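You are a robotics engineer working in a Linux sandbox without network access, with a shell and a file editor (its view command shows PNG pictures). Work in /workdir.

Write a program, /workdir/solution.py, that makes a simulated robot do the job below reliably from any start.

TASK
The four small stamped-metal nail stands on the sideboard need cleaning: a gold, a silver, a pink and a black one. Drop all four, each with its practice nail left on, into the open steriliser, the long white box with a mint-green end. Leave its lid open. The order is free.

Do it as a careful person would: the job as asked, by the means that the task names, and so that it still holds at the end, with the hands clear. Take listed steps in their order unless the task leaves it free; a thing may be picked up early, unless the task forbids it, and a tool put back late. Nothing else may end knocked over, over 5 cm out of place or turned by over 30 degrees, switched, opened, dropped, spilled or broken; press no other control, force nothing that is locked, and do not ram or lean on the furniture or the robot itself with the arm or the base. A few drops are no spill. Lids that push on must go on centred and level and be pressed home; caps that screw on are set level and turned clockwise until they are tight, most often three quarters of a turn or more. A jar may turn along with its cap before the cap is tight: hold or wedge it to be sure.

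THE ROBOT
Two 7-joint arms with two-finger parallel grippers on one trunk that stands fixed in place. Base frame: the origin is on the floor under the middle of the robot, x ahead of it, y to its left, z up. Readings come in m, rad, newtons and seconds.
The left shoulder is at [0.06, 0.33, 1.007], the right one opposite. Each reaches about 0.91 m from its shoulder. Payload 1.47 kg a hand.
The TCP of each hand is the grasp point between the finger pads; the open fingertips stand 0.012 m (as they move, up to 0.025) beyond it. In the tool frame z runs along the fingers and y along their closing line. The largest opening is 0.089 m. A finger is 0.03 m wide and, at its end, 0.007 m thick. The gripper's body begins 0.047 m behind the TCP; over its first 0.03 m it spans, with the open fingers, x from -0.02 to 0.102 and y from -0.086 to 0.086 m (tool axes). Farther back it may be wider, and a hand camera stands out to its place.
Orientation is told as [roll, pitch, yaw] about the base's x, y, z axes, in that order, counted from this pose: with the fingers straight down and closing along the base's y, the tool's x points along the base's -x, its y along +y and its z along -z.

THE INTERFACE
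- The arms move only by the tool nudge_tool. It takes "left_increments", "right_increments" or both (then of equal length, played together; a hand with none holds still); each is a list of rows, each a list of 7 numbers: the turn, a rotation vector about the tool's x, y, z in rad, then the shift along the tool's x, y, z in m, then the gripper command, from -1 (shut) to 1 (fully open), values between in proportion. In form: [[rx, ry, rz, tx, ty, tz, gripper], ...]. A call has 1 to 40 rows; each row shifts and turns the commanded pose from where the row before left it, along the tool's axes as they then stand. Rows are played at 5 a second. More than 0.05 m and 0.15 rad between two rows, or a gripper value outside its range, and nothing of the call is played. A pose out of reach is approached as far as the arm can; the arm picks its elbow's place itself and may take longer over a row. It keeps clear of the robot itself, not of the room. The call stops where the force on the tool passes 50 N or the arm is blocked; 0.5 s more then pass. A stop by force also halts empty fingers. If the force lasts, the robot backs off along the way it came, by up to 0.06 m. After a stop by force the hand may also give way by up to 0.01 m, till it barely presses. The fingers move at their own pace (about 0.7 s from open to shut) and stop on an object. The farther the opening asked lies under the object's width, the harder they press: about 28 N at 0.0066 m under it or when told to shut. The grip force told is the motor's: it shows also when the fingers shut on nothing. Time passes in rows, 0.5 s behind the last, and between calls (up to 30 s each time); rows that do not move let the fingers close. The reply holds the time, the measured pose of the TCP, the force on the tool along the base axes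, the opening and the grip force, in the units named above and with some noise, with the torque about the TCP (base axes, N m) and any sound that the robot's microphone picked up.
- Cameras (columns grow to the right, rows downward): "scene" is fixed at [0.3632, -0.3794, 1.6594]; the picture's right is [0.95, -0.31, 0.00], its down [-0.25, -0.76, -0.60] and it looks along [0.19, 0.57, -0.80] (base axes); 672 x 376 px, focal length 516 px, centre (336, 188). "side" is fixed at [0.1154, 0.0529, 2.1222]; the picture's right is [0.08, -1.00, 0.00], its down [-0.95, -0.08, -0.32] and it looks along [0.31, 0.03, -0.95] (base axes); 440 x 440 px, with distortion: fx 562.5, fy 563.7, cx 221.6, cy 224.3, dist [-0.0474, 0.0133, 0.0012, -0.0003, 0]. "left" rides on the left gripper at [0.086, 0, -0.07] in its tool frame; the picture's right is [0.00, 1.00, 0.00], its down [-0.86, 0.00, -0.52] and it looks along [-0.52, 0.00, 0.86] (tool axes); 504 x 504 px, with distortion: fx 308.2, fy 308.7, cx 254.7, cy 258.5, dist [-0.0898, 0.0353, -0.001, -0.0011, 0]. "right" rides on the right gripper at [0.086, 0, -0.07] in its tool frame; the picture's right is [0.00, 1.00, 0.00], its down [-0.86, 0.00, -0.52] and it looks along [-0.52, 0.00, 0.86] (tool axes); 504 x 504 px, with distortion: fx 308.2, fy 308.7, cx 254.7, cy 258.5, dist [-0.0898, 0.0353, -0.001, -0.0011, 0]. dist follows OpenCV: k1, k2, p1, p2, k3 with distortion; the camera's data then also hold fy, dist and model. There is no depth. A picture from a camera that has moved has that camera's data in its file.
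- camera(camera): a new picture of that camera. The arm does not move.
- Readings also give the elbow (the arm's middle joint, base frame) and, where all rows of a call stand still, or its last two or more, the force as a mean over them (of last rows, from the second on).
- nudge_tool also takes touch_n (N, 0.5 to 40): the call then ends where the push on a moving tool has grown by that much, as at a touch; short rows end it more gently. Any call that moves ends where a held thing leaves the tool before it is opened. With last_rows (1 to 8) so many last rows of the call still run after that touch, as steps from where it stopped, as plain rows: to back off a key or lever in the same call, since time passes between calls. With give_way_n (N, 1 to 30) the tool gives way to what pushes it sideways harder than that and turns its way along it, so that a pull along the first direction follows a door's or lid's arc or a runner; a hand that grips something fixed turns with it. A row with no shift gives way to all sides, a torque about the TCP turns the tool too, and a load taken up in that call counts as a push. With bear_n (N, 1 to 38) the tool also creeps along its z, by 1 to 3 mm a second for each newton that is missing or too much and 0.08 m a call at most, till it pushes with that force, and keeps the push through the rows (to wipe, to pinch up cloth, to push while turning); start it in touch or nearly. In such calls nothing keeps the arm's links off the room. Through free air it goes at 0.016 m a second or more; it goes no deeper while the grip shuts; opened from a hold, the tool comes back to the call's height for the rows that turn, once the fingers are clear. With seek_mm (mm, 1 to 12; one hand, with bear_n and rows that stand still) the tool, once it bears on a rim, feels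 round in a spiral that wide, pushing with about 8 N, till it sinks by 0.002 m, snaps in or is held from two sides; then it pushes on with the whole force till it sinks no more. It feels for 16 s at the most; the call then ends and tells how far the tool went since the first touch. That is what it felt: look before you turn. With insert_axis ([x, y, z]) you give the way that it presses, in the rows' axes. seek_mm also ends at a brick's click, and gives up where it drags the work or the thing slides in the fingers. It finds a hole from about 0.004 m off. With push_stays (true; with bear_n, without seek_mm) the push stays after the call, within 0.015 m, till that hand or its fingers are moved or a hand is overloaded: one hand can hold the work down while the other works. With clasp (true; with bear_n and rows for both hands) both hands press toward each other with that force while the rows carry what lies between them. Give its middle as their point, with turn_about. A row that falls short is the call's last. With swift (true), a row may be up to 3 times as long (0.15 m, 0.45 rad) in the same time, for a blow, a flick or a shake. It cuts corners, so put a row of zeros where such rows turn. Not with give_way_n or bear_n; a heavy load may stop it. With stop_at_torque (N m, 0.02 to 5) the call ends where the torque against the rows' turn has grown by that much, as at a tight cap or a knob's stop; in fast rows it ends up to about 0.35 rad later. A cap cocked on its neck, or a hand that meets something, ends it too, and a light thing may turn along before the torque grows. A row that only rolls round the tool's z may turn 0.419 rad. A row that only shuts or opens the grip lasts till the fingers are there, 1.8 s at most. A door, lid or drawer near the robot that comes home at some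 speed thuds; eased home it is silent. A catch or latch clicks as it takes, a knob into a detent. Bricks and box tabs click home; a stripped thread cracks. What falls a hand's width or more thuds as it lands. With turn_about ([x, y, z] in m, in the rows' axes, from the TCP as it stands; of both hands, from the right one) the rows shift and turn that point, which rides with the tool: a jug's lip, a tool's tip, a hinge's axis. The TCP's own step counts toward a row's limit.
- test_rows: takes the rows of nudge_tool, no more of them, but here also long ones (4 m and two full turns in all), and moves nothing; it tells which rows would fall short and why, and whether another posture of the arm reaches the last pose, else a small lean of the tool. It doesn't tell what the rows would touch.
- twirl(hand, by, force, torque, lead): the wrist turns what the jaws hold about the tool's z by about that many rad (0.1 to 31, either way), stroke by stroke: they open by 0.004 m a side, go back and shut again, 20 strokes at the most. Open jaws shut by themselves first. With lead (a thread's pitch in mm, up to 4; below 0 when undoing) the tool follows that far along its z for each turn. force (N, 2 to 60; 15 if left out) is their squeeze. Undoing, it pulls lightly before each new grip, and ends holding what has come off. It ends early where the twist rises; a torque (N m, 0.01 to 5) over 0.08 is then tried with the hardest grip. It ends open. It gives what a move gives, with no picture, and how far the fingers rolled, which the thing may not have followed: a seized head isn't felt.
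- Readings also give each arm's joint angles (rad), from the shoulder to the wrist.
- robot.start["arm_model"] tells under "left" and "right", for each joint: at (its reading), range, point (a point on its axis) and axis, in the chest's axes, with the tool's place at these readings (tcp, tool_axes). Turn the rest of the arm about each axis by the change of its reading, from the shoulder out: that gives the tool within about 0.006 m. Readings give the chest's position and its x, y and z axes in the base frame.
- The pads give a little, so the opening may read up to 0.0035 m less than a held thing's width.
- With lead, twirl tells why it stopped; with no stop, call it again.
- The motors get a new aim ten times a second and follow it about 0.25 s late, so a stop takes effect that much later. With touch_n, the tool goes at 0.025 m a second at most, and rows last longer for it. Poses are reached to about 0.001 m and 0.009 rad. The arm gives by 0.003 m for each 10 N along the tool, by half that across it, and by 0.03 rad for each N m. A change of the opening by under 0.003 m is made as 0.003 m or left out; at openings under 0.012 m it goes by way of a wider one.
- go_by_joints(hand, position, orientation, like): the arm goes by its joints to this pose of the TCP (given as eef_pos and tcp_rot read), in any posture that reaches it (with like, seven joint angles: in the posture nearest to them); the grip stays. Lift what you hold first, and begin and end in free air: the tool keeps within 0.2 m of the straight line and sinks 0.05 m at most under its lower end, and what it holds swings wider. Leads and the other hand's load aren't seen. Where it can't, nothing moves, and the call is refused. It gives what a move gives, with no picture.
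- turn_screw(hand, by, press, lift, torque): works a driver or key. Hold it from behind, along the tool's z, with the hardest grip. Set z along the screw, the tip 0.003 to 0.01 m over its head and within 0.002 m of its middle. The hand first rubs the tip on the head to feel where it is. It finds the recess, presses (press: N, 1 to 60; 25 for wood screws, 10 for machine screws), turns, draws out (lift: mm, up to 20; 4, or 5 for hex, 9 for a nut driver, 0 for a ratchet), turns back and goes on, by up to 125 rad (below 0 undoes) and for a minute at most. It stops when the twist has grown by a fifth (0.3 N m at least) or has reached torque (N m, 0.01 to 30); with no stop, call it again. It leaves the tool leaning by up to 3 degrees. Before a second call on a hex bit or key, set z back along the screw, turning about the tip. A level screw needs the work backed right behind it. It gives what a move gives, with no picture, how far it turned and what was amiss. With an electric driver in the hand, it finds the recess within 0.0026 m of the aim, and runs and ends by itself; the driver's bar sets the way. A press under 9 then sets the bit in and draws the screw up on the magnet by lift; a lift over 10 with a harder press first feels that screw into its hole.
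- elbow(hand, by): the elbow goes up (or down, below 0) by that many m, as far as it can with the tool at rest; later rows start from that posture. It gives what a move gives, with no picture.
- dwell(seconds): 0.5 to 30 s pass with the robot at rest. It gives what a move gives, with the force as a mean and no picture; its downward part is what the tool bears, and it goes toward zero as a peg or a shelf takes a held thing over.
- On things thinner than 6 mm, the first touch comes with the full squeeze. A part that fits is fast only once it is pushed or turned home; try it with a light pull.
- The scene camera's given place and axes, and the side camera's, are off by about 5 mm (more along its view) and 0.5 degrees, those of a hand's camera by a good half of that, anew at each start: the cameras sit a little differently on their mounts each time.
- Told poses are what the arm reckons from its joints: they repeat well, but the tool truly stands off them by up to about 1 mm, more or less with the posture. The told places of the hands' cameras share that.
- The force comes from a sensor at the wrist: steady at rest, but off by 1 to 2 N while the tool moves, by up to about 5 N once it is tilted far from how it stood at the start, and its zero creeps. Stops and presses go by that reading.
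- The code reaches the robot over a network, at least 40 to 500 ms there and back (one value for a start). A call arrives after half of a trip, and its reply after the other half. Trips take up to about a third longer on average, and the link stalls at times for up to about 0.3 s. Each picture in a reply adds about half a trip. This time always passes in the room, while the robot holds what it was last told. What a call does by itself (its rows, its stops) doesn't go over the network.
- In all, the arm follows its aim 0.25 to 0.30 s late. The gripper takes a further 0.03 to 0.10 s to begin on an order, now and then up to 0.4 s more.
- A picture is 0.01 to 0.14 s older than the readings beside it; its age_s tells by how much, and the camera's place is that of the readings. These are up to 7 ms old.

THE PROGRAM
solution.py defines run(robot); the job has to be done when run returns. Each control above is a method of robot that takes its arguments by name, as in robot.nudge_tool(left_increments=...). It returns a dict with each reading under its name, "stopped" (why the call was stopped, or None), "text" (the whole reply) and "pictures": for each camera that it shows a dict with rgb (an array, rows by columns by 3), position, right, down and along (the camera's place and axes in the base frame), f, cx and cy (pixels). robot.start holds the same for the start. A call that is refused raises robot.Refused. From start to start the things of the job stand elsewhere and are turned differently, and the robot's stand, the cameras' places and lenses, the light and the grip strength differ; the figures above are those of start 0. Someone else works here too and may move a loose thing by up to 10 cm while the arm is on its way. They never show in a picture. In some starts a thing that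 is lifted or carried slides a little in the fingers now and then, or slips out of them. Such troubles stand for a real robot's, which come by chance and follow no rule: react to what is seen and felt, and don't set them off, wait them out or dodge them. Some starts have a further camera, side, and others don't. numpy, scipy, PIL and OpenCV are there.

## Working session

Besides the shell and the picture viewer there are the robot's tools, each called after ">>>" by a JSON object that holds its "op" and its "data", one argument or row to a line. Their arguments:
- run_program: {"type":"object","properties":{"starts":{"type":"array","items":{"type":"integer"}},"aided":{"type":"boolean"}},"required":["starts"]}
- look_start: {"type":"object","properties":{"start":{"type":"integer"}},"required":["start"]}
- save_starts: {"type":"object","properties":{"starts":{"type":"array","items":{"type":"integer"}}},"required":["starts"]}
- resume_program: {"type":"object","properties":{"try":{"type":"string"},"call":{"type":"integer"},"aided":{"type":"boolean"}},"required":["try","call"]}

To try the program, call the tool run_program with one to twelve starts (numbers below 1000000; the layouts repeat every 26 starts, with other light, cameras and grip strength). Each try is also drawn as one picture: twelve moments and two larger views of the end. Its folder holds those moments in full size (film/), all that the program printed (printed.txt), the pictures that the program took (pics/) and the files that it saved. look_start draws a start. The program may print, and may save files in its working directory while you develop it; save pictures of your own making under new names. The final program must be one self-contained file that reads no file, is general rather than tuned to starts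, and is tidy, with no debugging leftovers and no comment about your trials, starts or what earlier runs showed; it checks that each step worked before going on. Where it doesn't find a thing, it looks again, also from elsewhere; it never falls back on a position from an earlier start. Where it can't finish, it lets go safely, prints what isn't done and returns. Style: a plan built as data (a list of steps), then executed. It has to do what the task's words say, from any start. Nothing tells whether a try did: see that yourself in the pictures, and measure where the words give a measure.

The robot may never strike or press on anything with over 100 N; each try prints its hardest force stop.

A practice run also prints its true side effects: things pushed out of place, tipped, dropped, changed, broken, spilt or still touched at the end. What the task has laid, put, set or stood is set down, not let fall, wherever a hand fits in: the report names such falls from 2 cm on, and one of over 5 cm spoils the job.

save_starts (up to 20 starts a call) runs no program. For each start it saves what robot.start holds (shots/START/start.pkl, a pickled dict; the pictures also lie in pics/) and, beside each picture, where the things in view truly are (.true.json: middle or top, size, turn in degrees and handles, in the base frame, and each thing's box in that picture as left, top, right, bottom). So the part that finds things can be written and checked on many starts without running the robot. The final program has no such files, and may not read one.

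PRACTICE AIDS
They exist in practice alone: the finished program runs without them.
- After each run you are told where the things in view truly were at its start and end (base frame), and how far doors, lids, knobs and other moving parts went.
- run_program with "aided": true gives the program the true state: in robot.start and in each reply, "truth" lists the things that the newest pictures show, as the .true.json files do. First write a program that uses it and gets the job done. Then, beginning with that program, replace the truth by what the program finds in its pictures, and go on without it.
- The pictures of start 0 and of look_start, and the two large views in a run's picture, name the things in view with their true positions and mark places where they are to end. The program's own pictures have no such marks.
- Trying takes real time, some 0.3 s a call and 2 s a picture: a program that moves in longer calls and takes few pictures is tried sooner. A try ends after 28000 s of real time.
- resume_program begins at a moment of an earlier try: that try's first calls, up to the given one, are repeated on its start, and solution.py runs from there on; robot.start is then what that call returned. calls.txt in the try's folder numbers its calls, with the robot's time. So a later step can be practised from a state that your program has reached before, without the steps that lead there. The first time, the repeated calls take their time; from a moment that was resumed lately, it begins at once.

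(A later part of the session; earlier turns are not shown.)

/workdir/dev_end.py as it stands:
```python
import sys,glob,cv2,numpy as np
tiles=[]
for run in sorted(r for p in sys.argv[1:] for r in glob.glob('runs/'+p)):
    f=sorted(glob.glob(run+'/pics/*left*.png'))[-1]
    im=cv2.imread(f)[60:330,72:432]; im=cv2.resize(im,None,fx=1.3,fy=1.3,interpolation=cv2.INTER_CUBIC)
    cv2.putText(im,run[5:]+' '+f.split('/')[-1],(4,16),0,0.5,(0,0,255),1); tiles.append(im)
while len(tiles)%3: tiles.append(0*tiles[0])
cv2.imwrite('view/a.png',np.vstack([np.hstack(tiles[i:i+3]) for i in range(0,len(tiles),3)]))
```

View /workdir/view/a.png

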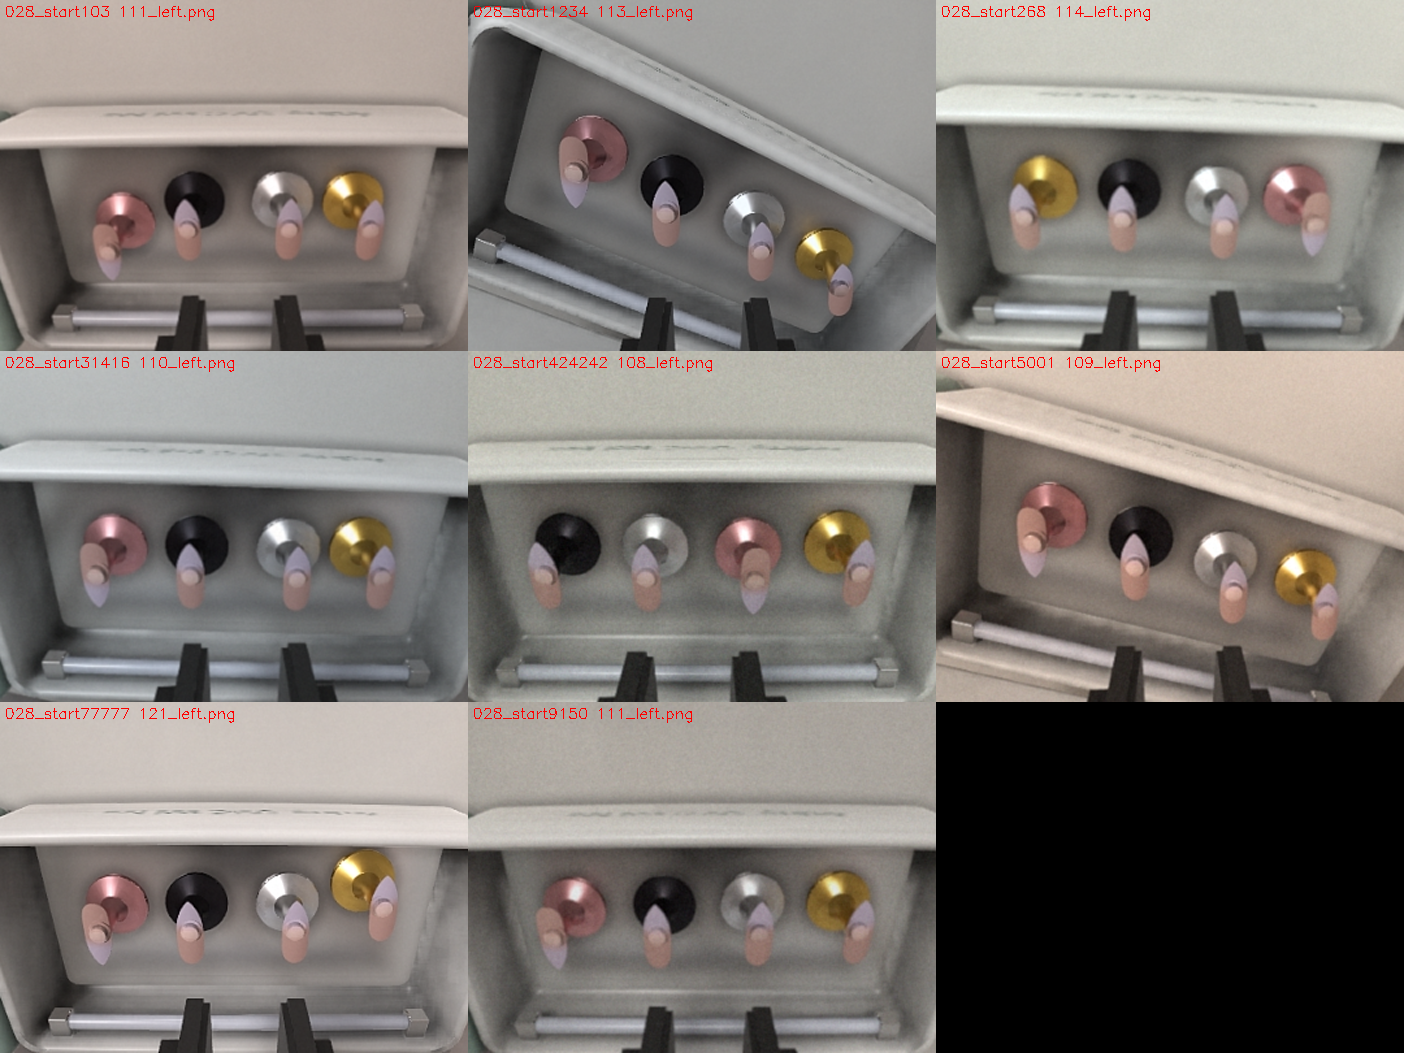

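View /workdir/runs/028_start268/film.png

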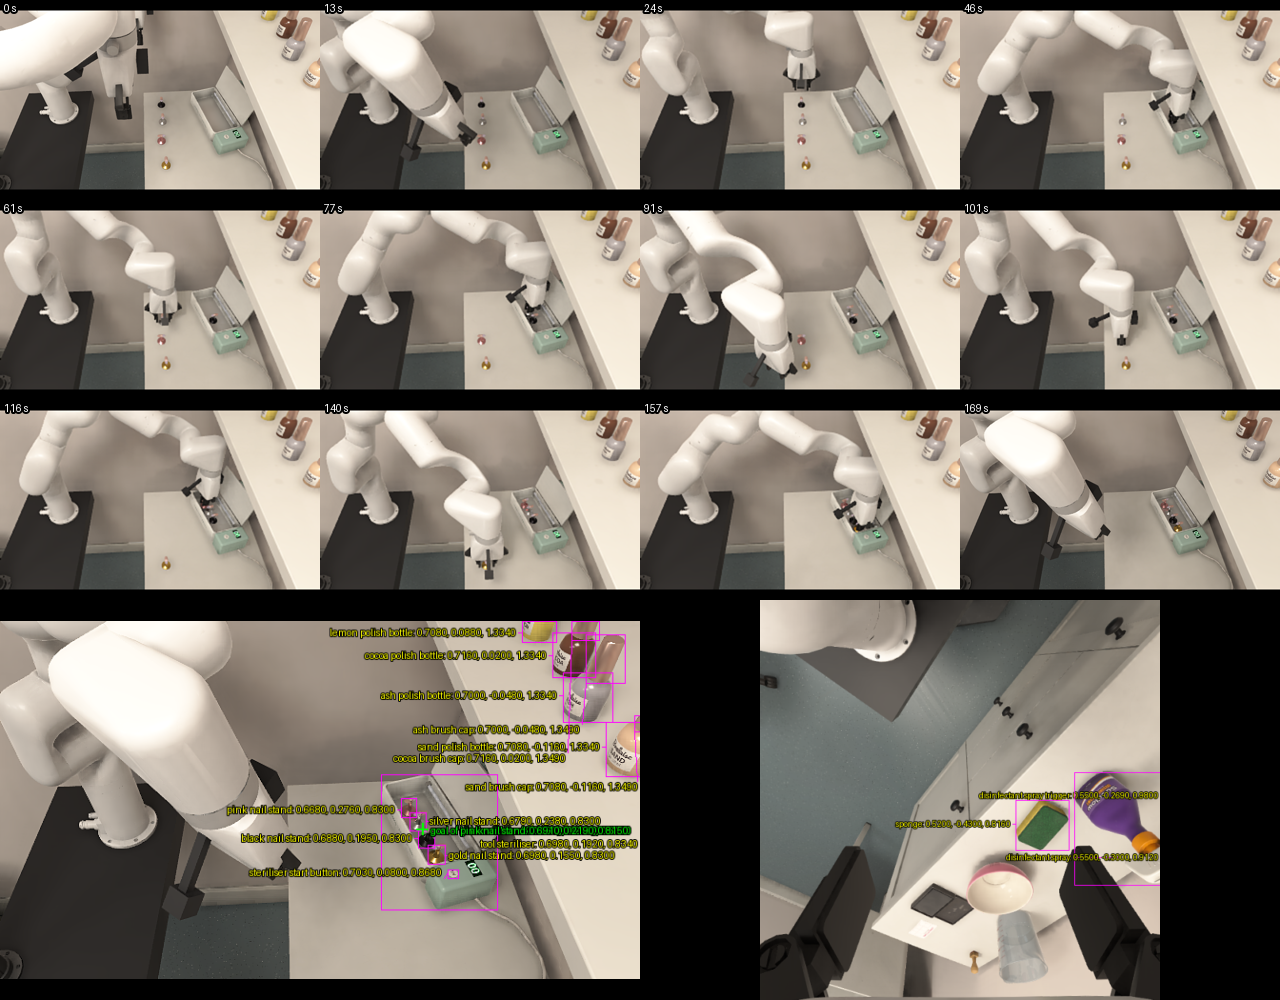

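>>> {"op": "run_program", "data": {
  "starts": [2600,3121,6502,13003,26004,52005,78006,104007,130010,260013,520015,780018]
}}

```text
start 2600: the program ran to its end; ended at 168 s after 88 calls; force stops 0; side effects: none; picture: runs/029_start2600/film.png
truly, at the start (base frame, m): gold nail stand middle [0.49, -0.03, 0.818], turned -90.0 degrees; tool steriliser middle [0.677, 0.038, 0.834], turned -50.0 degrees; silver nail stand middle [0.49, 0.16, 0.818], turned -90.0 degrees; black nail stand middle [0.49, 0.25, 0.818], turned -90.0 degrees; pink nail stand middle [0.48, 0.07, 0.818], turned 0.0 degrees; practice nail middle [0.49, 0.25, 0.836], turned -90.0 degrees; practice nail middle [0.49, 0.16, 0.836], turned -90.0 degrees; practice nail middle [0.49, -0.03, 0.836], turned -90.0 degrees; practice nail middle [0.48, 0.07, 0.836], turned 0.0 degrees; disinfectant spray trigger middle [0.55, -0.319, 0.98], turned to -0.0 degrees (shut 0.0, open 20.0); steriliser lid middle [0.714, 0.107, 0.915], turned to 105.0 degrees (shut 0.0, open 105.0); ash polish bottle middle [0.7, -0.098, 1.334], turned -86.0 degrees; sand polish bottle middle [0.708, -0.166, 1.334], turned -77.0 degrees
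truly, at the end (base frame, m): gold nail stand middle [0.614, 0.102, 0.83], turned -140.0 degrees; tool steriliser middle [0.677, 0.038, 0.834], turned -50.0 degrees; silver nail stand middle [0.667, 0.037, 0.83], turned -140.0 degrees; black nail stand middle [0.693, 0.009, 0.83], turned -139.0 degrees; pink nail stand middle [0.639, 0.072, 0.83], turned 40.0 degrees; disinfectant spray trigger middle [0.55, -0.319, 0.98], turned to -0.0 degrees (shut 0.0, open 20.0); ash polish bottle middle [0.7, -0.098, 1.334], turned -86.0 degrees; practice nail middle [0.614, 0.102, 0.848], turned -140.0 degrees; practice nail middle [0.639, 0.072, 0.848], turned 40.0 degrees; sand polish bottle middle [0.708, -0.166, 1.334], turned -77.0 degrees; practice nail middle [0.667, 0.037, 0.848], turned -140.0 degrees; disinfectant spray middle [0.55, -0.35, 0.912], turned -90.0 degrees; practice nail middle [0.693, 0.009, 0.848], turned -139.0 degrees; steriliser lid middle [0.714, 0.107, 0.915], turned to 105.0 degrees (shut 0.0, open 105.0); sand brush cap middle [0.708, -0.166, 1.349], turned -77.0 degrees; steriliser start button middle [0.732, -0.06, 0.868], slid to -0.0 (shut 0.0, open 0.002)
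truly, parts that move: disinfectant spray trigger turns from 0 (shut) to 20 (open) degrees: -0 at the start, -0 to -0 on the way, -0 at the end; steriliser lid turns from 0 (shut) to 105 (open) degrees: 105 at the start, 105 to 105 on the way, 105 at the end; steriliser start button slides from 0 (shut) to 2 (open) mm: -0 at the start, -0 to -0 on the way, -0 at the end; left sideboard door turns from 0 (shut) to 108 (open) degrees: 0 at the start, 0 to 0 on the way, 0 at the end; top sideboard drawer slides from 0 (shut) to 308 (open) mm: 0 at the start, 0 to 0 on the way, 0 at the end
All four stands are in the steriliser, with their nails on.

start 3121: the program ran to its end; ended at 192 s after 96 calls; force stops 0; side effects: none; picture: runs/029_start3121/film.png
truly, at the start (base frame, m): gold nail stand middle [0.39, -0.03, 0.818], turned -90.0 degrees; tool steriliser middle [0.639, 0.143, 0.834], turned -85.0 degrees; silver nail stand middle [0.39, 0.16, 0.818], turned -90.0 degrees; black nail stand middle [0.39, 0.25, 0.818], turned -90.0 degrees; pink nail stand middle [0.38, 0.07, 0.818], turned 0.0 degrees; practice nail middle [0.39, -0.03, 0.836], turned -90.0 degrees; practice nail middle [0.38, 0.07, 0.836], turned 0.0 degrees; practice nail middle [0.39, 0.25, 0.836], turned -90.0 degrees; plum polish bottle middle [0.6, 0.31, 1.334], turned -104.0 degrees; coral polish bottle middle [0.608, 0.242, 1.334], turned -95.0 degrees; practice nail middle [0.39, 0.16, 0.836], turned -90.0 degrees; disinfectant spray trigger middle [0.45, -0.319, 0.98], turned to -0.0 degrees (shut 0.0, open 20.0); ash polish bottle middle [0.6, -0.098, 1.334], turned -86.0 degrees; cocoa polish bottle middle [0.616, -0.03, 1.334], turned -95.0 degrees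; lemon polish bottle middle [0.608, 0.038, 1.334], turned -104.0 degrees; mint polish bottle middle [0.616, 0.174, 1.334], turned -86.0 degrees
truly, at the end (base frame, m): gold nail stand middle [0.634, 0.107, 0.83], turned -175.0 degrees; tool steriliser middle [0.639, 0.143, 0.834], turned -85.0 degrees; silver nail stand middle [0.627, 0.192, 0.83], turned -168.0 degrees; black nail stand middle [0.632, 0.15, 0.83], turned -172.0 degrees; pink nail stand middle [0.626, 0.235, 0.83], turned 16.0 degrees; disinfectant spray trigger middle [0.45, -0.319, 0.98], turned to -0.0 degrees (shut 0.0, open 20.0); ash polish bottle middle [0.6, -0.098, 1.334], turned -86.0 degrees; cocoa polish bottle middle [0.616, -0.03, 1.334], turned -95.0 degrees; lemon polish bottle middle [0.608, 0.038, 1.334], turned -104.0 degrees; sand polish bottle middle [0.608, -0.166, 1.334], turned -77.0 degrees; sky polish bottle middle [0.6, 0.106, 1.334], turned -77.0 degrees; lemon brush cap middle [0.608, 0.038, 1.349], turned -104.0 degrees; disinfectant spray middle [0.45, -0.35, 0.912], turned -90.0 degrees; steriliser start button middle [0.627, 0.032, 0.868], slid to -0.0 (shut 0.0, open 0.002); sky brush cap middle [0.6, 0.106, 1.349], turned -77.0 degrees; mint polish bottle middle [0.616, 0.174, 1.334], turned -86.0 degrees
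truly, parts that move: disinfectant spray trigger turns from 0 (shut) to 20 (open) degrees: -0 at the start, -0 to -0 on the way, -0 at the end; steriliser start button slides from 0 (shut) to 2 (open) mm: -0 at the start, -0 to -0 on the way, -0 at the end; steriliser lid turns from 0 (shut) to 105 (open) degrees: 105 at the start, 105 to 105 on the way, 105 at the end; left sideboard door turns from 0 (shut) to 108 (open) degrees: 0 at the start, 0 to 0 on the way, 0 at the end
All four stands are in the steriliser, with their nails on.

start 6502: the program ran to its end; ended at 168 s after 90 calls; force stops 0; side effects: none; picture: runs/029_start6502/film.png
truly, at the start (base frame, m): gold nail stand middle [0.49, -0.03, 0.818], turned -90.0 degrees; tool steriliser middle [0.697, 0.154, 0.834], turned -96.0 degrees; silver nail stand middle [0.49, 0.16, 0.818], turned -90.0 degrees; black nail stand middle [0.49, 0.25, 0.818], turned -90.0 degrees; pink nail stand middle [0.48, 0.07, 0.818], turned 0.0 degrees; practice nail middle [0.49, -0.03, 0.836], turned -90.0 degrees; practice nail middle [0.49, 0.25, 0.836], turned -90.0 degrees; practice nail middle [0.49, 0.16, 0.836], turned -90.0 degrees; disinfectant spray trigger middle [0.55, -0.319, 0.98], turned to -0.0 degrees (shut 0.0, open 20.0); practice nail middle [0.48, 0.07, 0.836], turned 0.0 degrees; steriliser start button middle [0.663, 0.046, 0.868], slid to -0.0 (shut 0.0, open 0.002); disinfectant spray middle [0.55, -0.35, 0.912], turned -90.0 degrees; steriliser lid middle [0.773, 0.174, 0.915], turned to 105.0 degrees (shut 0.0, open 105.0)
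truly, at the end (base frame, m): gold nail stand middle [0.698, 0.243, 0.83], turned -162.0 degrees; tool steriliser middle [0.697, 0.154, 0.834], turned -96.0 degrees; silver nail stand middle [0.69, 0.16, 0.83], turned -169.0 degrees; black nail stand middle [0.686, 0.118, 0.83], turned -173.0 degrees; pink nail stand middle [0.695, 0.204, 0.83], turned 15.0 degrees; disinfectant spray trigger middle [0.55, -0.319, 0.98], turned to -0.0 degrees (shut 0.0, open 20.0); steriliser start button middle [0.663, 0.046, 0.868], slid to -0.0 (shut 0.0, open 0.002); disinfectant spray middle [0.55, -0.35, 0.912], turned -90.0 degrees; practice nail middle [0.686, 0.118, 0.848], turned -173.0 degrees; sponge middle [0.52, -0.48, 0.816]; practice nail middle [0.69, 0.16, 0.848], turned -169.0 degrees
truly, parts that move: disinfectant spray trigger turns from 0 (shut) to 20 (open) degrees: -0 at the start, -0 to -0 on the way, -0 at the end; steriliser start button slides from 0 (shut) to 2 (open) mm: -0 at the start, -0 to -0 on the way, -0 at the end; steriliser lid turns from 0 (shut) to 105 (open) degrees: 105 at the start, 105 to 105 on the way, 105 at the end; left sideboard door turns from 0 (shut) to 108 (open) degrees: 0 at the start, 0 to 0 on the way, 0 at the end; top sideboard drawer slides from 0 (shut) to 308 (open) mm: 0 at the start, 0 to 0 on the way, 0 at the end
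All four stands are in the steriliser, with their nails on.

start 13003: the program ran to its end; ended at 149 s after 86 calls; force stops 0; side effects: none; picture: runs/029_start13003/film.png
truly, at the start (base frame, m): gold nail stand middle [0.44, -0.08, 0.818], turned -90.0 degrees; tool steriliser middle [0.652, 0.032, 0.834], turned -71.0 degrees; silver nail stand middle [0.44, 0.11, 0.818], turned -90.0 degrees; black nail stand middle [0.44, 0.2, 0.818], turned -90.0 degrees; pink nail stand middle [0.43, 0.02, 0.818], turned 0.0 degrees; practice nail middle [0.44, -0.08, 0.836], turned -90.0 degrees; practice nail middle [0.43, 0.02, 0.836], turned 0.0 degrees; practice nail middle [0.44, 0.2, 0.836], turned -90.0 degrees; practice nail middle [0.44, 0.11, 0.836], turned -90.0 degrees; disinfectant spray trigger middle [0.5, -0.369, 0.98], turned to -0.0 degrees (shut 0.0, open 20.0); sand polish bottle middle [0.658, -0.216, 1.334], turned -77.0 degrees; steriliser start button middle [0.667, -0.08, 0.868], slid to -0.0 (shut 0.0, open 0.002); steriliser lid middle [0.712, 0.082, 0.915], turned to 105.0 degrees (shut 0.0, open 105.0); disinfectant spray middle [0.5, -0.4, 0.912], turned -90.0 degrees
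truly, at the end (base frame, m): gold nail stand middle [0.617, 0.114, 0.83], turned -161.0 degrees; tool steriliser middle [0.652, 0.032, 0.834], turned -71.0 degrees; silver nail stand middle [0.643, 0.036, 0.83], turned -161.0 degrees; black nail stand middle [0.657, -0.005, 0.83], turned -161.0 degrees; pink nail stand middle [0.629, 0.078, 0.83], turned 19.0 degrees; disinfectant spray trigger middle [0.5, -0.369, 0.98], turned to -0.0 degrees (shut 0.0, open 20.0); steriliser start button middle [0.667, -0.08, 0.868], slid to -0.0 (shut 0.0, open 0.002); disinfectant spray middle [0.5, -0.4, 0.912], turned -90.0 degrees; sand polish bottle middle [0.658, -0.216, 1.334], turned -77.0 degrees; practice nail middle [0.643, 0.036, 0.848], turned -161.0 degrees; practice nail middle [0.629, 0.078, 0.848], turned 19.0 degrees; practice nail middle [0.657, -0.004, 0.848], turned -161.0 degrees; practice nail middle [0.617, 0.114, 0.848], turned -161.0 degrees; steriliser lid middle [0.712, 0.082, 0.915], turned to 105.0 degrees (shut 0.0, open 105.0); sponge middle [0.47, -0.53, 0.816]
truly, parts that move: disinfectant spray trigger turns from 0 (shut) to 20 (open) degrees: -0 at the start, -0 to -0 on the way, -0 at the end; steriliser start button slides from 0 (shut) to 2 (open) mm: -0 at the start, -0 to -0 on the way, -0 at the end; steriliser lid turns from 0 (shut) to 105 (open) degrees: 105 at the start, 105 to 105 on the way, 105 at the end; left sideboard door turns from 0 (shut) to 108 (open) degrees: 0 at the start, 0 to 0 on the way, 0 at the end; top sideboard drawer slides from 0 (shut) to 308 (open) mm: 0 at the start, 0 to 0 on the way, 0 at the end
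All four stands are in the steriliser, with their nails on.

start 26004: the program ran to its end; ended at 188 s after 100 calls; force stops 0; side effects: none; picture: runs/029_start26004/film.png
truly, at the start (base frame, m): gold nail stand middle [0.44, 0.02, 0.818], turned -90.0 degrees; tool steriliser middle [0.623, 0.205, 0.834], turned -100.0 degrees; silver nail stand middle [0.44, 0.21, 0.818], turned -90.0 degrees; black nail stand middle [0.44, 0.3, 0.818], turned -90.0 degrees; pink nail stand middle [0.43, 0.12, 0.818], turned 0.0 degrees; disinfectant spray trigger middle [0.5, -0.269, 0.98], turned to -0.0 degrees (shut 0.0, open 20.0); ash polish bottle middle [0.65, -0.048, 1.334], turned -86.0 degrees; sand polish bottle middle [0.658, -0.116, 1.334], turned -77.0 degrees; practice nail middle [0.44, 0.02, 0.836], turned -90.0 degrees; cocoa polish bottle middle [0.666, 0.02, 1.334], turned -95.0 degrees; ash brush cap middle [0.65, -0.048, 1.349], turned -86.0 degrees; lemon polish bottle middle [0.658, 0.088, 1.334], turned -104.0 degrees; sand brush cap middle [0.658, -0.116, 1.349], turned -77.0 degrees; steriliser start button middle [0.582, 0.1, 0.868], slid to -0.0 (shut 0.0, open 0.002); cocoa brush cap middle [0.666, 0.02, 1.349], turned -95.0 degrees; practice nail middle [0.44, 0.3, 0.836], turned -90.0 degrees
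truly, at the end (base frame, m): gold nail stand middle [0.633, 0.3, 0.83], turned -157.0 degrees; tool steriliser middle [0.623, 0.205, 0.834], turned -100.0 degrees; silver nail stand middle [0.61, 0.17, 0.83], turned -170.0 degrees; black nail stand middle [0.619, 0.211, 0.83], turned -167.0 degrees; pink nail stand middle [0.625, 0.257, 0.83], turned 18.0 degrees; disinfectant spray trigger middle [0.5, -0.269, 0.98], turned to -0.0 degrees (shut 0.0, open 20.0); ash polish bottle middle [0.65, -0.048, 1.334], turned -86.0 degrees; sand polish bottle middle [0.658, -0.116, 1.334], turned -77.0 degrees; steriliser start button middle [0.582, 0.1, 0.868], slid to -0.0 (shut 0.0, open 0.002); cocoa polish bottle middle [0.666, 0.02, 1.334], turned -95.0 degrees; ash brush cap middle [0.65, -0.048, 1.349], turned -86.0 degrees; lemon polish bottle middle [0.658, 0.088, 1.334], turned -104.0 degrees; disinfectant spray middle [0.5, -0.3, 0.912], turned -90.0 degrees; sand brush cap middle [0.658, -0.116, 1.349], turned -77.0 degrees; cocoa brush cap middle [0.666, 0.02, 1.349], turned -95.0 degrees; lemon brush cap middle [0.658, 0.088, 1.349], turned -104.0 degrees
truly, parts that move: disinfectant spray trigger turns from 0 (shut) to 20 (open) degrees: -0 at the start, -0 to -0 on the way, -0 at the end; steriliser start button slides from 0 (shut) to 2 (open) mm: -0 at the start, -0 to -0 on the way, -0 at the end; steriliser lid turns from 0 (shut) to 105 (open) degrees: 105 at the start, 105 to 105 on the way, 105 at the end; left sideboard door turns from 0 (shut) to 108 (open) degrees: 0 at the start, 0 to 0 on the way, 0 at the end; top sideboard drawer slides from 0 (shut) to 308 (open) mm: 0 at the start, 0 to 0 on the way, 0 at the end
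All four stands are in the steriliser, with their nails on.

start 52005: the program ran to its end; ended at 162 s after 86 calls; force stops 0; side effects: none; picture: runs/029_start52005/film.png
truly, at the start (base frame, m): gold nail stand middle [0.49, -0.03, 0.818], turned -90.0 degrees; tool steriliser middle [0.717, 0.089, 0.834], turned -81.0 degrees; silver nail stand middle [0.49, 0.16, 0.818], turned -90.0 degrees; black nail stand middle [0.49, 0.25, 0.818], turned -90.0 degrees; pink nail stand middle [0.48, 0.07, 0.818], turned 0.0 degrees; practice nail middle [0.49, -0.03, 0.836], turned -90.0 degrees; disinfectant spray trigger middle [0.55, -0.319, 0.98], turned to -0.0 degrees (shut 0.0, open 20.0); practice nail middle [0.48, 0.07, 0.836], turned 0.0 degrees; practice nail middle [0.49, 0.25, 0.836], turned -90.0 degrees; sand polish bottle middle [0.708, -0.166, 1.334], turned -77.0 degrees; practice nail middle [0.49, 0.16, 0.836], turned -90.0 degrees; disinfectant spray middle [0.55, -0.35, 0.912], turned -90.0 degrees; steriliser start button middle [0.713, -0.024, 0.868], slid to -0.0 (shut 0.0, open 0.002)
truly, at the end (base frame, m): gold nail stand middle [0.696, 0.174, 0.83], turned -168.0 degrees; tool steriliser middle [0.717, 0.089, 0.834], turned -81.0 degrees; silver nail stand middle [0.708, 0.094, 0.83], turned -170.0 degrees; black nail stand middle [0.717, 0.051, 0.83], turned -171.0 degrees; pink nail stand middle [0.703, 0.136, 0.83], turned 8.0 degrees; disinfectant spray trigger middle [0.55, -0.319, 0.98], turned to -0.0 degrees (shut 0.0, open 20.0); sand polish bottle middle [0.708, -0.166, 1.334], turned -77.0 degrees; disinfectant spray middle [0.55, -0.35, 0.912], turned -90.0 degrees; steriliser start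 button middle [0.713, -0.024, 0.868], slid to -0.0 (shut 0.0, open 0.002); practice nail middle [0.717, 0.051, 0.848], turned -171.0 degrees; practice nail middle [0.708, 0.094, 0.848], turned -170.0 degrees; practice nail middle [0.702, 0.136, 0.848], turned 8.0 degrees; sponge middle [0.52, -0.48, 0.816]
truly, parts that move: disinfectant spray trigger turns from 0 (shut) to 20 (open) degrees: -0 at the start, -0 to -0 on the way, -0 at the end; steriliser start button slides from 0 (shut) to 2 (open) mm: -0 at the start, -0 to -0 on the way, -0 at the end; steriliser lid turns from 0 (shut) to 105 (open) degrees: 105 at the start, 105 to 105 on the way, 105 at the end; left sideboard door turns from 0 (shut) to 108 (open) degrees: 0 at the start, 0 to 0 on the way, 0 at the end; top sideboard drawer slides from 0 (shut) to 308 (open) mm: 0 at the start, 0 to 0 on the way, 0 at the end
All four stands are in the steriliser, with their nails on.

start 78006: the program ran to its end; ended at 169 s after 89 calls; force stops 0; side effects: none; picture: runs/029_start78006/film.png
truly, at the start (base frame, m): gold nail stand middle [0.39, -0.08, 0.818], turned -90.0 degrees; tool steriliser middle [0.566, 0.04, 0.834], turned -114.0 degrees; silver nail stand middle [0.39, 0.11, 0.818], turned -90.0 degrees; black nail stand middle [0.39, 0.2, 0.818], turned -90.0 degrees; pink nail stand middle [0.38, 0.02, 0.818], turned 0.0 degrees; plum polish bottle middle [0.6, 0.26, 1.334], turned -104.0 degrees; lemon polish bottle middle [0.608, -0.012, 1.334], turned -104.0 degrees; sky polish bottle middle [0.6, 0.056, 1.334], turned -77.0 degrees; practice nail middle [0.39, 0.2, 0.836], turned -90.0 degrees; coral polish bottle middle [0.608, 0.192, 1.334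], turned -95.0 degrees; steriliser start button middle [0.501, -0.053, 0.868], slid to -0.0 (shut 0.0, open 0.002); practice nail middle [0.39, -0.08, 0.836], turned -90.0 degrees; practice nail middle [0.38, 0.02, 0.836], turned 0.0 degrees; mint polish bottle middle [0.616, 0.124, 1.334], turned -86.0 degrees; practice nail middle [0.39, 0.11, 0.836], turned -90.0 degrees; disinfectant spray trigger middle [0.45, -0.369, 0.98], turned to -0.0 degrees (shut 0.0, open 20.0)
truly, at the end (base frame, m): gold nail stand middle [0.596, 0.128, 0.83], turned -175.0 degrees; tool steriliser middle [0.566, 0.04, 0.834], turned -114.0 degrees; silver nail stand middle [0.578, 0.089, 0.83], turned -179.0 degrees; black nail stand middle [0.563, 0.049, 0.83], turned 177.0 degrees; pink nail stand middle [0.545, 0.01, 0.83], turned -7.0 degrees; disinfectant spray trigger middle [0.45, -0.369, 0.98], turned to -0.0 degrees (shut 0.0, open 20.0); steriliser start button middle [0.501, -0.053, 0.868], slid to -0.0 (shut 0.0, open 0.002); cocoa polish bottle middle [0.616, -0.08, 1.334], turned -95.0 degrees; practice nail middle [0.545, 0.01, 0.848], turned -7.0 degrees; steriliser lid middle [0.644, 0.036, 0.915], turned to 105.0 degrees (shut 0.0, open 105.0); practice nail middle [0.563, 0.049, 0.848], turned 177.0 degrees; sand polish bottle middle [0.608, -0.216, 1.334], turned -77.0 degrees; disinfectant spray middle [0.45, -0.4, 0.912], turned -90.0 degrees; mint polish bottle middle [0.616, 0.124, 1.334], turned -86.0 degrees; practice nail middle [0.579, 0.089, 0.848], turned -179.0 degrees; coral polish bottle middle [0.608, 0.192, 1.334], turned -95.0 degrees
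truly, parts that move: steriliser start button slides from 0 (shut) to 2 (open) mm: -0 at the start, -0 to -0 on the way, -0 at the end; disinfectant spray trigger turns from 0 (shut) to 20 (open) degrees: -0 at the start, -0 to -0 on the way, -0 at the end; steriliser lid turns from 0 (shut) to 105 (open) degrees: 105 at the start, 105 to 105 on the way, 105 at the end; left sideboard door turns from 0 (shut) to 108 (open) degrees: 0 at the start, 0 to 0 on the way, 0 at the end; top sideboard drawer slides from 0 (shut) to 308 (open) mm: 0 at the start, 0 to 0 on the way, 0 at the end
All four stands are in the steriliser, with their nails on.

start 104007: the program ran to its end; ended at 166 s after 90 calls; force stops 0; side effects: none; picture: runs/029_start104007/film.png
truly, at the start (base frame, m): gold nail stand middle [0.39, -0.08, 0.818], turned -90.0 degrees; tool steriliser middle [0.616, 0.079, 0.834], turned -99.0 degrees; silver nail stand middle [0.39, 0.11, 0.818], turned -90.0 degrees; black nail stand middle [0.39, 0.2, 0.818], turned -90.0 degrees; pink nail stand middle [0.38, 0.02, 0.818], turned 0.0 degrees; disinfectant spray trigger middle [0.45, -0.369, 0.98], turned to -0.0 degrees (shut 0.0, open 20.0); ash polish bottle middle [0.6, -0.148, 1.334], turned -86.0 degrees; practice nail middle [0.39, -0.08, 0.836], turned -90.0 degrees; practice nail middle [0.39, 0.2, 0.836], turned -90.0 degrees; cocoa polish bottle middle [0.616, -0.08, 1.334], turned -95.0 degrees; practice nail middle [0.39, 0.11, 0.836], turned -90.0 degrees; sand polish bottle middle [0.608, -0.216, 1.334], turned -77.0 degrees; mint polish bottle middle [0.616, 0.124, 1.334], turned -86.0 degrees; lemon polish bottle middle [0.608, -0.012, 1.334],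 turned -104.0 degrees; ash brush cap middle [0.6, -0.148, 1.349], turned -86.0 degrees; sky polish bottle middle [0.6, 0.056, 1.334], turned -77.0 degrees
truly, at the end (base frame, m): gold nail stand middle [0.621, 0.167, 0.83], turned -170.0 degrees; tool steriliser middle [0.616, 0.079, 0.834], turned -99.0 degrees; silver nail stand middle [0.615, 0.129, 0.83], turned -174.0 degrees; black nail stand middle [0.61, 0.085, 0.83], turned -178.0 degrees; pink nail stand middle [0.602, 0.044, 0.83], turned -1.0 degrees; disinfectant spray trigger middle [0.45, -0.369, 0.98], turned to -0.0 degrees (shut 0.0, open 20.0); lemon polish bottle middle [0.608, -0.012, 1.334], turned -104.0 degrees; cocoa polish bottle middle [0.616, -0.08, 1.334], turned -95.0 degrees; ash polish bottle middle [0.6, -0.148, 1.334], turned -86.0 degrees; sky polish bottle middle [0.6, 0.056, 1.334], turned -77.0 degrees; steriliser start button middle [0.578, -0.027, 0.868], slid to -0.0 (shut 0.0, open 0.002); lemon brush cap middle [0.608, -0.012, 1.349], turned -104.0 degrees; cocoa brush cap middle [0.616, -0.08, 1.349], turned -95.0 degrees; ash brush cap middle [0.6, -0.148, 1.349], turned -86.0 degrees; sky brush cap middle [0.6, 0.056, 1.349], turned -77.0 degrees; sand polish bottle middle [0.608, -0.216, 1.334], turned -77.0 degrees
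truly, parts that move: disinfectant spray trigger turns from 0 (shut) to 20 (open) degrees: -0 at the start, -0 to -0 on the way, -0 at the end; steriliser start button slides from 0 (shut) to 2 (open) mm: -0 at the start, -0 to -0 on the way, -0 at the end; steriliser lid turns from 0 (shut) to 105 (open) degrees: 105 at the start, 105 to 105 on the way, 105 at the end; top sideboard drawer slides from 0 (shut) to 308 (open) mm: 0 at the start, 0 to 0 on the way, 0 at the end
All four stands are in the steriliser, with their nails on.

start 130010: the program ran to its end; ended at 169 s after 96 calls; force stops 0; side effects: none; picture: runs/029_start130010/film.png
truly, at the start (base frame, m): gold nail stand middle [0.44, 0.02, 0.818], turned -90.0 degrees; tool steriliser middle [0.672, 0.169, 0.834], turned -91.0 degrees; silver nail stand middle [0.44, 0.21, 0.818], turned -90.0 degrees; black nail stand middle [0.44, 0.3, 0.818], turned -90.0 degrees; pink nail stand middle [0.43, 0.12, 0.818], turned 0.0 degrees; practice nail middle [0.44, 0.02, 0.836], turned -90.0 degrees; disinfectant spray trigger middle [0.5, -0.269, 0.98], turned to -0.0 degrees (shut 0.0, open 20.0); practice nail middle [0.44, 0.3, 0.836], turned -90.0 degrees; practice nail middle [0.44, 0.21, 0.836], turned -90.0 degrees; practice nail middle [0.43, 0.12, 0.836], turned 0.0 degrees; steriliser start button middle [0.647, 0.059, 0.868], slid to -0.0 (shut 0.0, open 0.002); ash polish bottle middle [0.65, -0.048, 1.334], turned -86.0 degrees; disinfectant spray middle [0.5, -0.3, 0.912], turned -90.0 degrees; coral polish bottle middle [0.658, 0.292, 1.334], turned -95.0 degrees; plum polish bottle middle [0.65, 0.36, 1.334], turned -104.0 degrees; sand polish bottle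 middle [0.658, -0.116, 1.334], turned -77.0 degrees
truly, at the end (base frame, m): gold nail stand middle [0.663, 0.134, 0.83], turned -173.0 degrees; tool steriliser middle [0.672, 0.169, 0.834], turned -91.0 degrees; silver nail stand middle [0.664, 0.219, 0.83], turned -165.0 degrees; black nail stand middle [0.664, 0.174, 0.83], turned -168.0 degrees; pink nail stand middle [0.667, 0.259, 0.83], turned 19.0 degrees; disinfectant spray trigger middle [0.5, -0.269, 0.98], turned to -0.0 degrees (shut 0.0, open 20.0); sand polish bottle middle [0.658, -0.116, 1.334], turned -77.0 degrees; cocoa polish bottle middle [0.666, 0.02, 1.334], turned -95.0 degrees; ash brush cap middle [0.65, -0.048, 1.349], turned -86.0 degrees; lemon polish bottle middle [0.658, 0.088, 1.334], turned -104.0 degrees; sand brush cap middle [0.658, -0.116, 1.349], turned -77.0 degrees; disinfectant spray middle [0.5, -0.3, 0.912], turned -90.0 degrees; steriliser start button middle [0.647, 0.059, 0.868], slid to -0.0 (shut 0.0, open 0.002); cocoa brush cap middle [0.666, 0.02, 1.349], turned -95.0 degrees; lemon brush cap middle [0.658, 0.088, 1.349], turned -104.0 degrees; sky polish bottle middle [0.65, 0.156, 1.334], turned -77.0 degrees
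truly, parts that move: disinfectant spray trigger turns from 0 (shut) to 20 (open) degrees: -0 at the start, -0 to -0 on the way, -0 at the end; steriliser start button slides from 0 (shut) to 2 (open) mm: -0 at the start, -0 to -0 on the way, -0 at the end; top sideboard drawer slides from 0 (shut) to 308 (open) mm: 0 at the start, 0 to 0 on the way, 0 at the end; steriliser lid turns from 0 (shut) to 105 (open) degrees: 105 at the start, 105 to 105 on the way, 105 at the end; left sideboard door turns from 0 (shut) to 108 (open) degrees: 0 at the start, 0 to 0 on the way, 0 at the end
All four stands are in the steriliser, with their nails on.

start 260013: the program ran to its end; ended at 188 s after 90 calls; force stops 0; side effects: none; picture: runs/029_start260013/film.png
truly, at the start (base frame, m): gold nail stand middle [0.44, -0.03, 0.818], turned -90.0 degrees; tool steriliser middle [0.664, 0.139, 0.834], turned -46.0 degrees; silver nail stand middle [0.44, 0.16, 0.818], turned -90.0 degrees; black nail stand middle [0.44, 0.25, 0.818], turned -90.0 degrees; pink nail stand middle [0.43, 0.07, 0.818], turned 0.0 degrees; disinfectant spray trigger middle [0.5, -0.319, 0.98], turned to -0.0 degrees (shut 0.0, open 20.0); ash polish bottle middle [0.65, -0.098, 1.334], turned -86.0 degrees; practice nail middle [0.44, -0.03, 0.836], turned -90.0 degrees; sand polish bottle middle [0.658, -0.166, 1.334], turned -77.0 degrees; cocoa polish bottle middle [0.666, -0.03, 1.334], turned -95.0 degrees; practice nail middle [0.44, 0.25, 0.836], turned -90.0 degrees; practice nail middle [0.44, 0.16, 0.836], turned -90.0 degrees; ash brush cap middle [0.65, -0.098, 1.349], turned -86.0 degrees; lemon polish bottle middle [0.658, 0.038, 1.334], turned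 -104.0 degrees; practice nail middle [0.43, 0.07, 0.836], turned 0.0 degrees; sand brush cap middle [0.658, -0.166, 1.349], turned -77.0 degrees
truly, at the end (base frame, m): gold nail stand middle [0.684, 0.108, 0.83], turned -79.0 degrees; tool steriliser middle [0.664, 0.139, 0.834], turned -46.0 degrees; silver nail stand middle [0.624, 0.169, 0.83], turned -136.0 degrees; black nail stand middle [0.655, 0.139, 0.83], turned -136.0 degrees; pink nail stand middle [0.598, 0.197, 0.83], turned 44.0 degrees; disinfectant spray trigger middle [0.5, -0.319, 0.98], turned to -0.0 degrees (shut 0.0, open 20.0); ash polish bottle middle [0.65, -0.098, 1.334], turned -86.0 degrees; cocoa polish bottle middle [0.666, -0.03, 1.334], turned -95.0 degrees; lemon polish bottle middle [0.658, 0.038, 1.334], turned -104.0 degrees; sand polish bottle middle [0.658, -0.166, 1.334], turned -77.0 degrees; ash brush cap middle [0.65, -0.098, 1.349], turned -86.0 degrees; sky polish bottle middle [0.65, 0.106, 1.334], turned -77.0 degrees; disinfectant spray middle [0.5, -0.35, 0.912], turned -90.0 degrees; cocoa brush cap middle [0.666, -0.03, 1.349], turned -95.0 degrees; lemon brush cap middle [0.658, 0.038, 1.349], turned -104.0 degrees; sand brush cap middle [0.658, -0.166, 1.349], turned -77.0 degrees
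truly, parts that move: disinfectant spray trigger turns from 0 (shut) to 20 (open) degrees: -0 at the start, -0 to -0 on the way, -0 at the end; steriliser lid turns from 0 (shut) to 105 (open) degrees: 105 at the start, 105 to 105 on the way, 105 at the end; steriliser start button slides from 0 (shut) to 2 (open) mm: -0 at the start, -0 to -0 on the way, -0 at the end; left sideboard door turns from 0 (shut) to 108 (open) degrees: 0 at the start, 0 to 0 on the way, 0 at the end; top sideboard drawer slides from 0 (shut) to 308 (open) mm: 0 at the start, 0 to 0 on the way, 0 at the end
All four stands are in the steriliser, with their nails on.

start 520015: the program ran to its end; ended at 176 s after 94 calls; force stops 0; side effects: none; picture: runs/029_start520015/film.png
truly, at the start (base frame, m): gold nail stand middle [0.39, -0.03, 0.818], turned -90.0 degrees; tool steriliser middle [0.534, 0.127, 0.834], turned -78.0 degrees; silver nail stand middle [0.39, 0.16, 0.818], turned -90.0 degrees; black nail stand middle [0.39, 0.25, 0.818], turned -90.0 degrees; pink nail stand middle [0.38, 0.07, 0.818], turned 0.0 degrees; ash polish bottle middle [0.6, -0.098, 1.334], turned -86.0 degrees; practice nail middle [0.39, 0.25, 0.836], turned -90.0 degrees; cocoa polish bottle middle [0.616, -0.03, 1.334], turned -95.0 degrees; sand polish bottle middle [0.608, -0.166, 1.334], turned -77.0 degrees; lemon polish bottle middle [0.608, 0.038, 1.334], turned -104.0 degrees; practice nail middle [0.39, 0.16, 0.836], turned -90.0 degrees; ash brush cap middle [0.6, -0.098, 1.349], turned -86.0 degrees; coral polish bottle middle [0.608, 0.242, 1.334], turned -95.0 degrees; steriliser lid middle [0.599, 0.169, 0.915], turned to 105.0 degrees (shut 0.0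, open 105.0); cocoa brush cap middle [0.616, -0.03, 1.349], turned -95.0 degrees; disinfectant spray trigger middle [0.45, -0.319, 0.98], turned to -0.0 degrees (shut 0.0, open 20.0)
truly, at the end (base frame, m): gold nail stand middle [0.509, 0.213, 0.83], turned -168.0 degrees; tool steriliser middle [0.534, 0.127, 0.834], turned -78.0 degrees; silver nail stand middle [0.515, 0.174, 0.83], turned -167.0 degrees; black nail stand middle [0.526, 0.131, 0.83], turned -167.0 degrees; pink nail stand middle [0.535, 0.088, 0.83], turned 13.0 degrees; disinfectant spray trigger middle [0.45, -0.319, 0.98], turned to -0.0 degrees (shut 0.0, open 20.0); ash polish bottle middle [0.6, -0.098, 1.334], turned -86.0 degrees; steriliser start button middle [0.535, 0.014, 0.868], slid to -0.0 (shut 0.0, open 0.002); cocoa polish bottle middle [0.616, -0.03, 1.334], turned -95.0 degrees; lemon polish bottle middle [0.608, 0.038, 1.334], turned -104.0 degrees; sand polish bottle middle [0.608, -0.166, 1.334], turned -77.0 degrees; ash brush cap middle [0.6, -0.098, 1.349], turned -86.0 degrees; sky polish bottle middle [0.6, 0.106, 1.334], turned -77.0 degrees; cocoa brush cap middle [0.616, -0.03, 1.349], turned -95.0 degrees; practice nail middle [0.535, 0.088, 0.848], turned 13.0 degrees; lemon brush cap middle [0.608, 0.038, 1.349], turned -104.0 degrees
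truly, parts that move: steriliser lid turns from 0 (shut) to 105 (open) degrees: 105 at the start, 105 to 105 on the way, 105 at the end; disinfectant spray trigger turns from 0 (shut) to 20 (open) degrees: -0 at the start, -0 to -0 on the way, -0 at the end; steriliser start button slides from 0 (shut) to 2 (open) mm: -0 at the start, -0 to -0 on the way, -0 at the end; left sideboard door turns from 0 (shut) to 108 (open) degrees: 0 at the start, 0 to 0 on the way, 0 at the end
All four stands are in the steriliser, with their nails on.

start 780018: the program ran to its end; ended at 178 s after 96 calls; force stops 0; side effects: none; picture: runs/029_start780018/film.png
truly, at the start (base frame, m): gold nail stand middle [0.44, -0.03, 0.818], turned -90.0 degrees; tool steriliser middle [0.649, 0.002, 0.834], turned 7.0 degrees; silver nail stand middle [0.44, 0.16, 0.818], turned -90.0 degrees; black nail stand middle [0.44, 0.25, 0.818], turned -90.0 degrees; pink nail stand middle [0.43, 0.07, 0.818], turned 0.0 degrees; disinfectant spray trigger middle [0.5, -0.319, 0.98], turned to -0.0 degrees (shut 0.0, open 20.0); practice nail middle [0.44, -0.03, 0.836], turned -90.0 degrees; practice nail middle [0.44, 0.25, 0.836], turned -90.0 degrees; ash polish bottle middle [0.65, -0.098, 1.334], turned -86.0 degrees; practice nail middle [0.44, 0.16, 0.836], turned -90.0 degrees; sand polish bottle middle [0.658, -0.166, 1.334], turned -77.0 degrees; practice nail middle [0.43, 0.07, 0.836], turned 0.0 degrees; cocoa polish bottle middle [0.666, -0.03, 1.334], turned -95.0 degrees; ash brush cap middle [0.65, -0.098, 1.349], turned -86.0 degrees; lemon polish bottle middle [0.658, 0.038, 1.334], turned -104.0 degrees; steriliser lid middle [0.612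, 0.071, 0.915], turned to 105.0 degrees (shut 0.0, open 105.0)
truly, at the end (base frame, m): gold nail stand middle [0.554, -0.017, 0.83], turned -82.0 degrees; tool steriliser middle [0.649, 0.002, 0.834], turned 7.0 degrees; silver nail stand middle [0.644, -0.007, 0.83], turned -83.0 degrees; black nail stand middle [0.693, 0.002, 0.83], turned -80.0 degrees; pink nail stand middle [0.6, -0.011, 0.83], turned 98.0 degrees; disinfectant spray trigger middle [0.5, -0.319, 0.98], turned to -0.0 degrees (shut 0.0, open 20.0); practice nail middle [0.554, -0.017, 0.848], turned -82.0 degrees; steriliser lid middle [0.612, 0.071, 0.915], turned to 105.0 degrees (shut 0.0, open 105.0); ash polish bottle middle [0.65, -0.098, 1.334], turned -86.0 degrees; cocoa polish bottle middle [0.666, -0.03, 1.334], turned -95.0 degrees; practice nail middle [0.6, -0.011, 0.848], turned 98.0 degrees; lemon polish bottle middle [0.658, 0.038, 1.334], turned -104.0 degrees; sand polish bottle middle [0.658, -0.166, 1.334], turned -77.0 degrees; ash brush cap middle [0.65, -0.098, 1.349], turned -86.0 degrees; cocoa brush cap middle [0.666, -0.03, 1.349], turned -95.0 degrees; disinfectant spray middle [0.5, -0.35, 0.912], turned -90.0 degrees
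truly, parts that move: disinfectant spray trigger turns from 0 (shut) to 20 (open) degrees: -0 at the start, -0 to -0 on the way, -0 at the end; steriliser lid turns from 0 (shut) to 105 (open) degrees: 105 at the start, 105 to 105 on the way, 105 at the end; steriliser start button slides from 0 (shut) to 2 (open) mm: -0 at the start, -0 to -0 on the way, -0 at the end; left sideboard door turns from 0 (shut) to 108 (open) degrees: 0 at the start, 0 to 0 on the way, 0 at the end; top sideboard drawer slides from 0 (shut) to 308 (open) mm: 0 at the start, 0 to 0 on the way, 0 at the end
All four stands are in the steriliser, with their nails on.
```

```bash
cd /workdir && python dev_end.py '029_*'; cmp solution.py final_v1.py && cmp solution.py runs/029_start2600/solution.py && echo same; cat runs/02[789]_*/printed.txt | sort | uniq -c
```

```text
same
     26 All four stands are in the steriliser, with their nails on.
```

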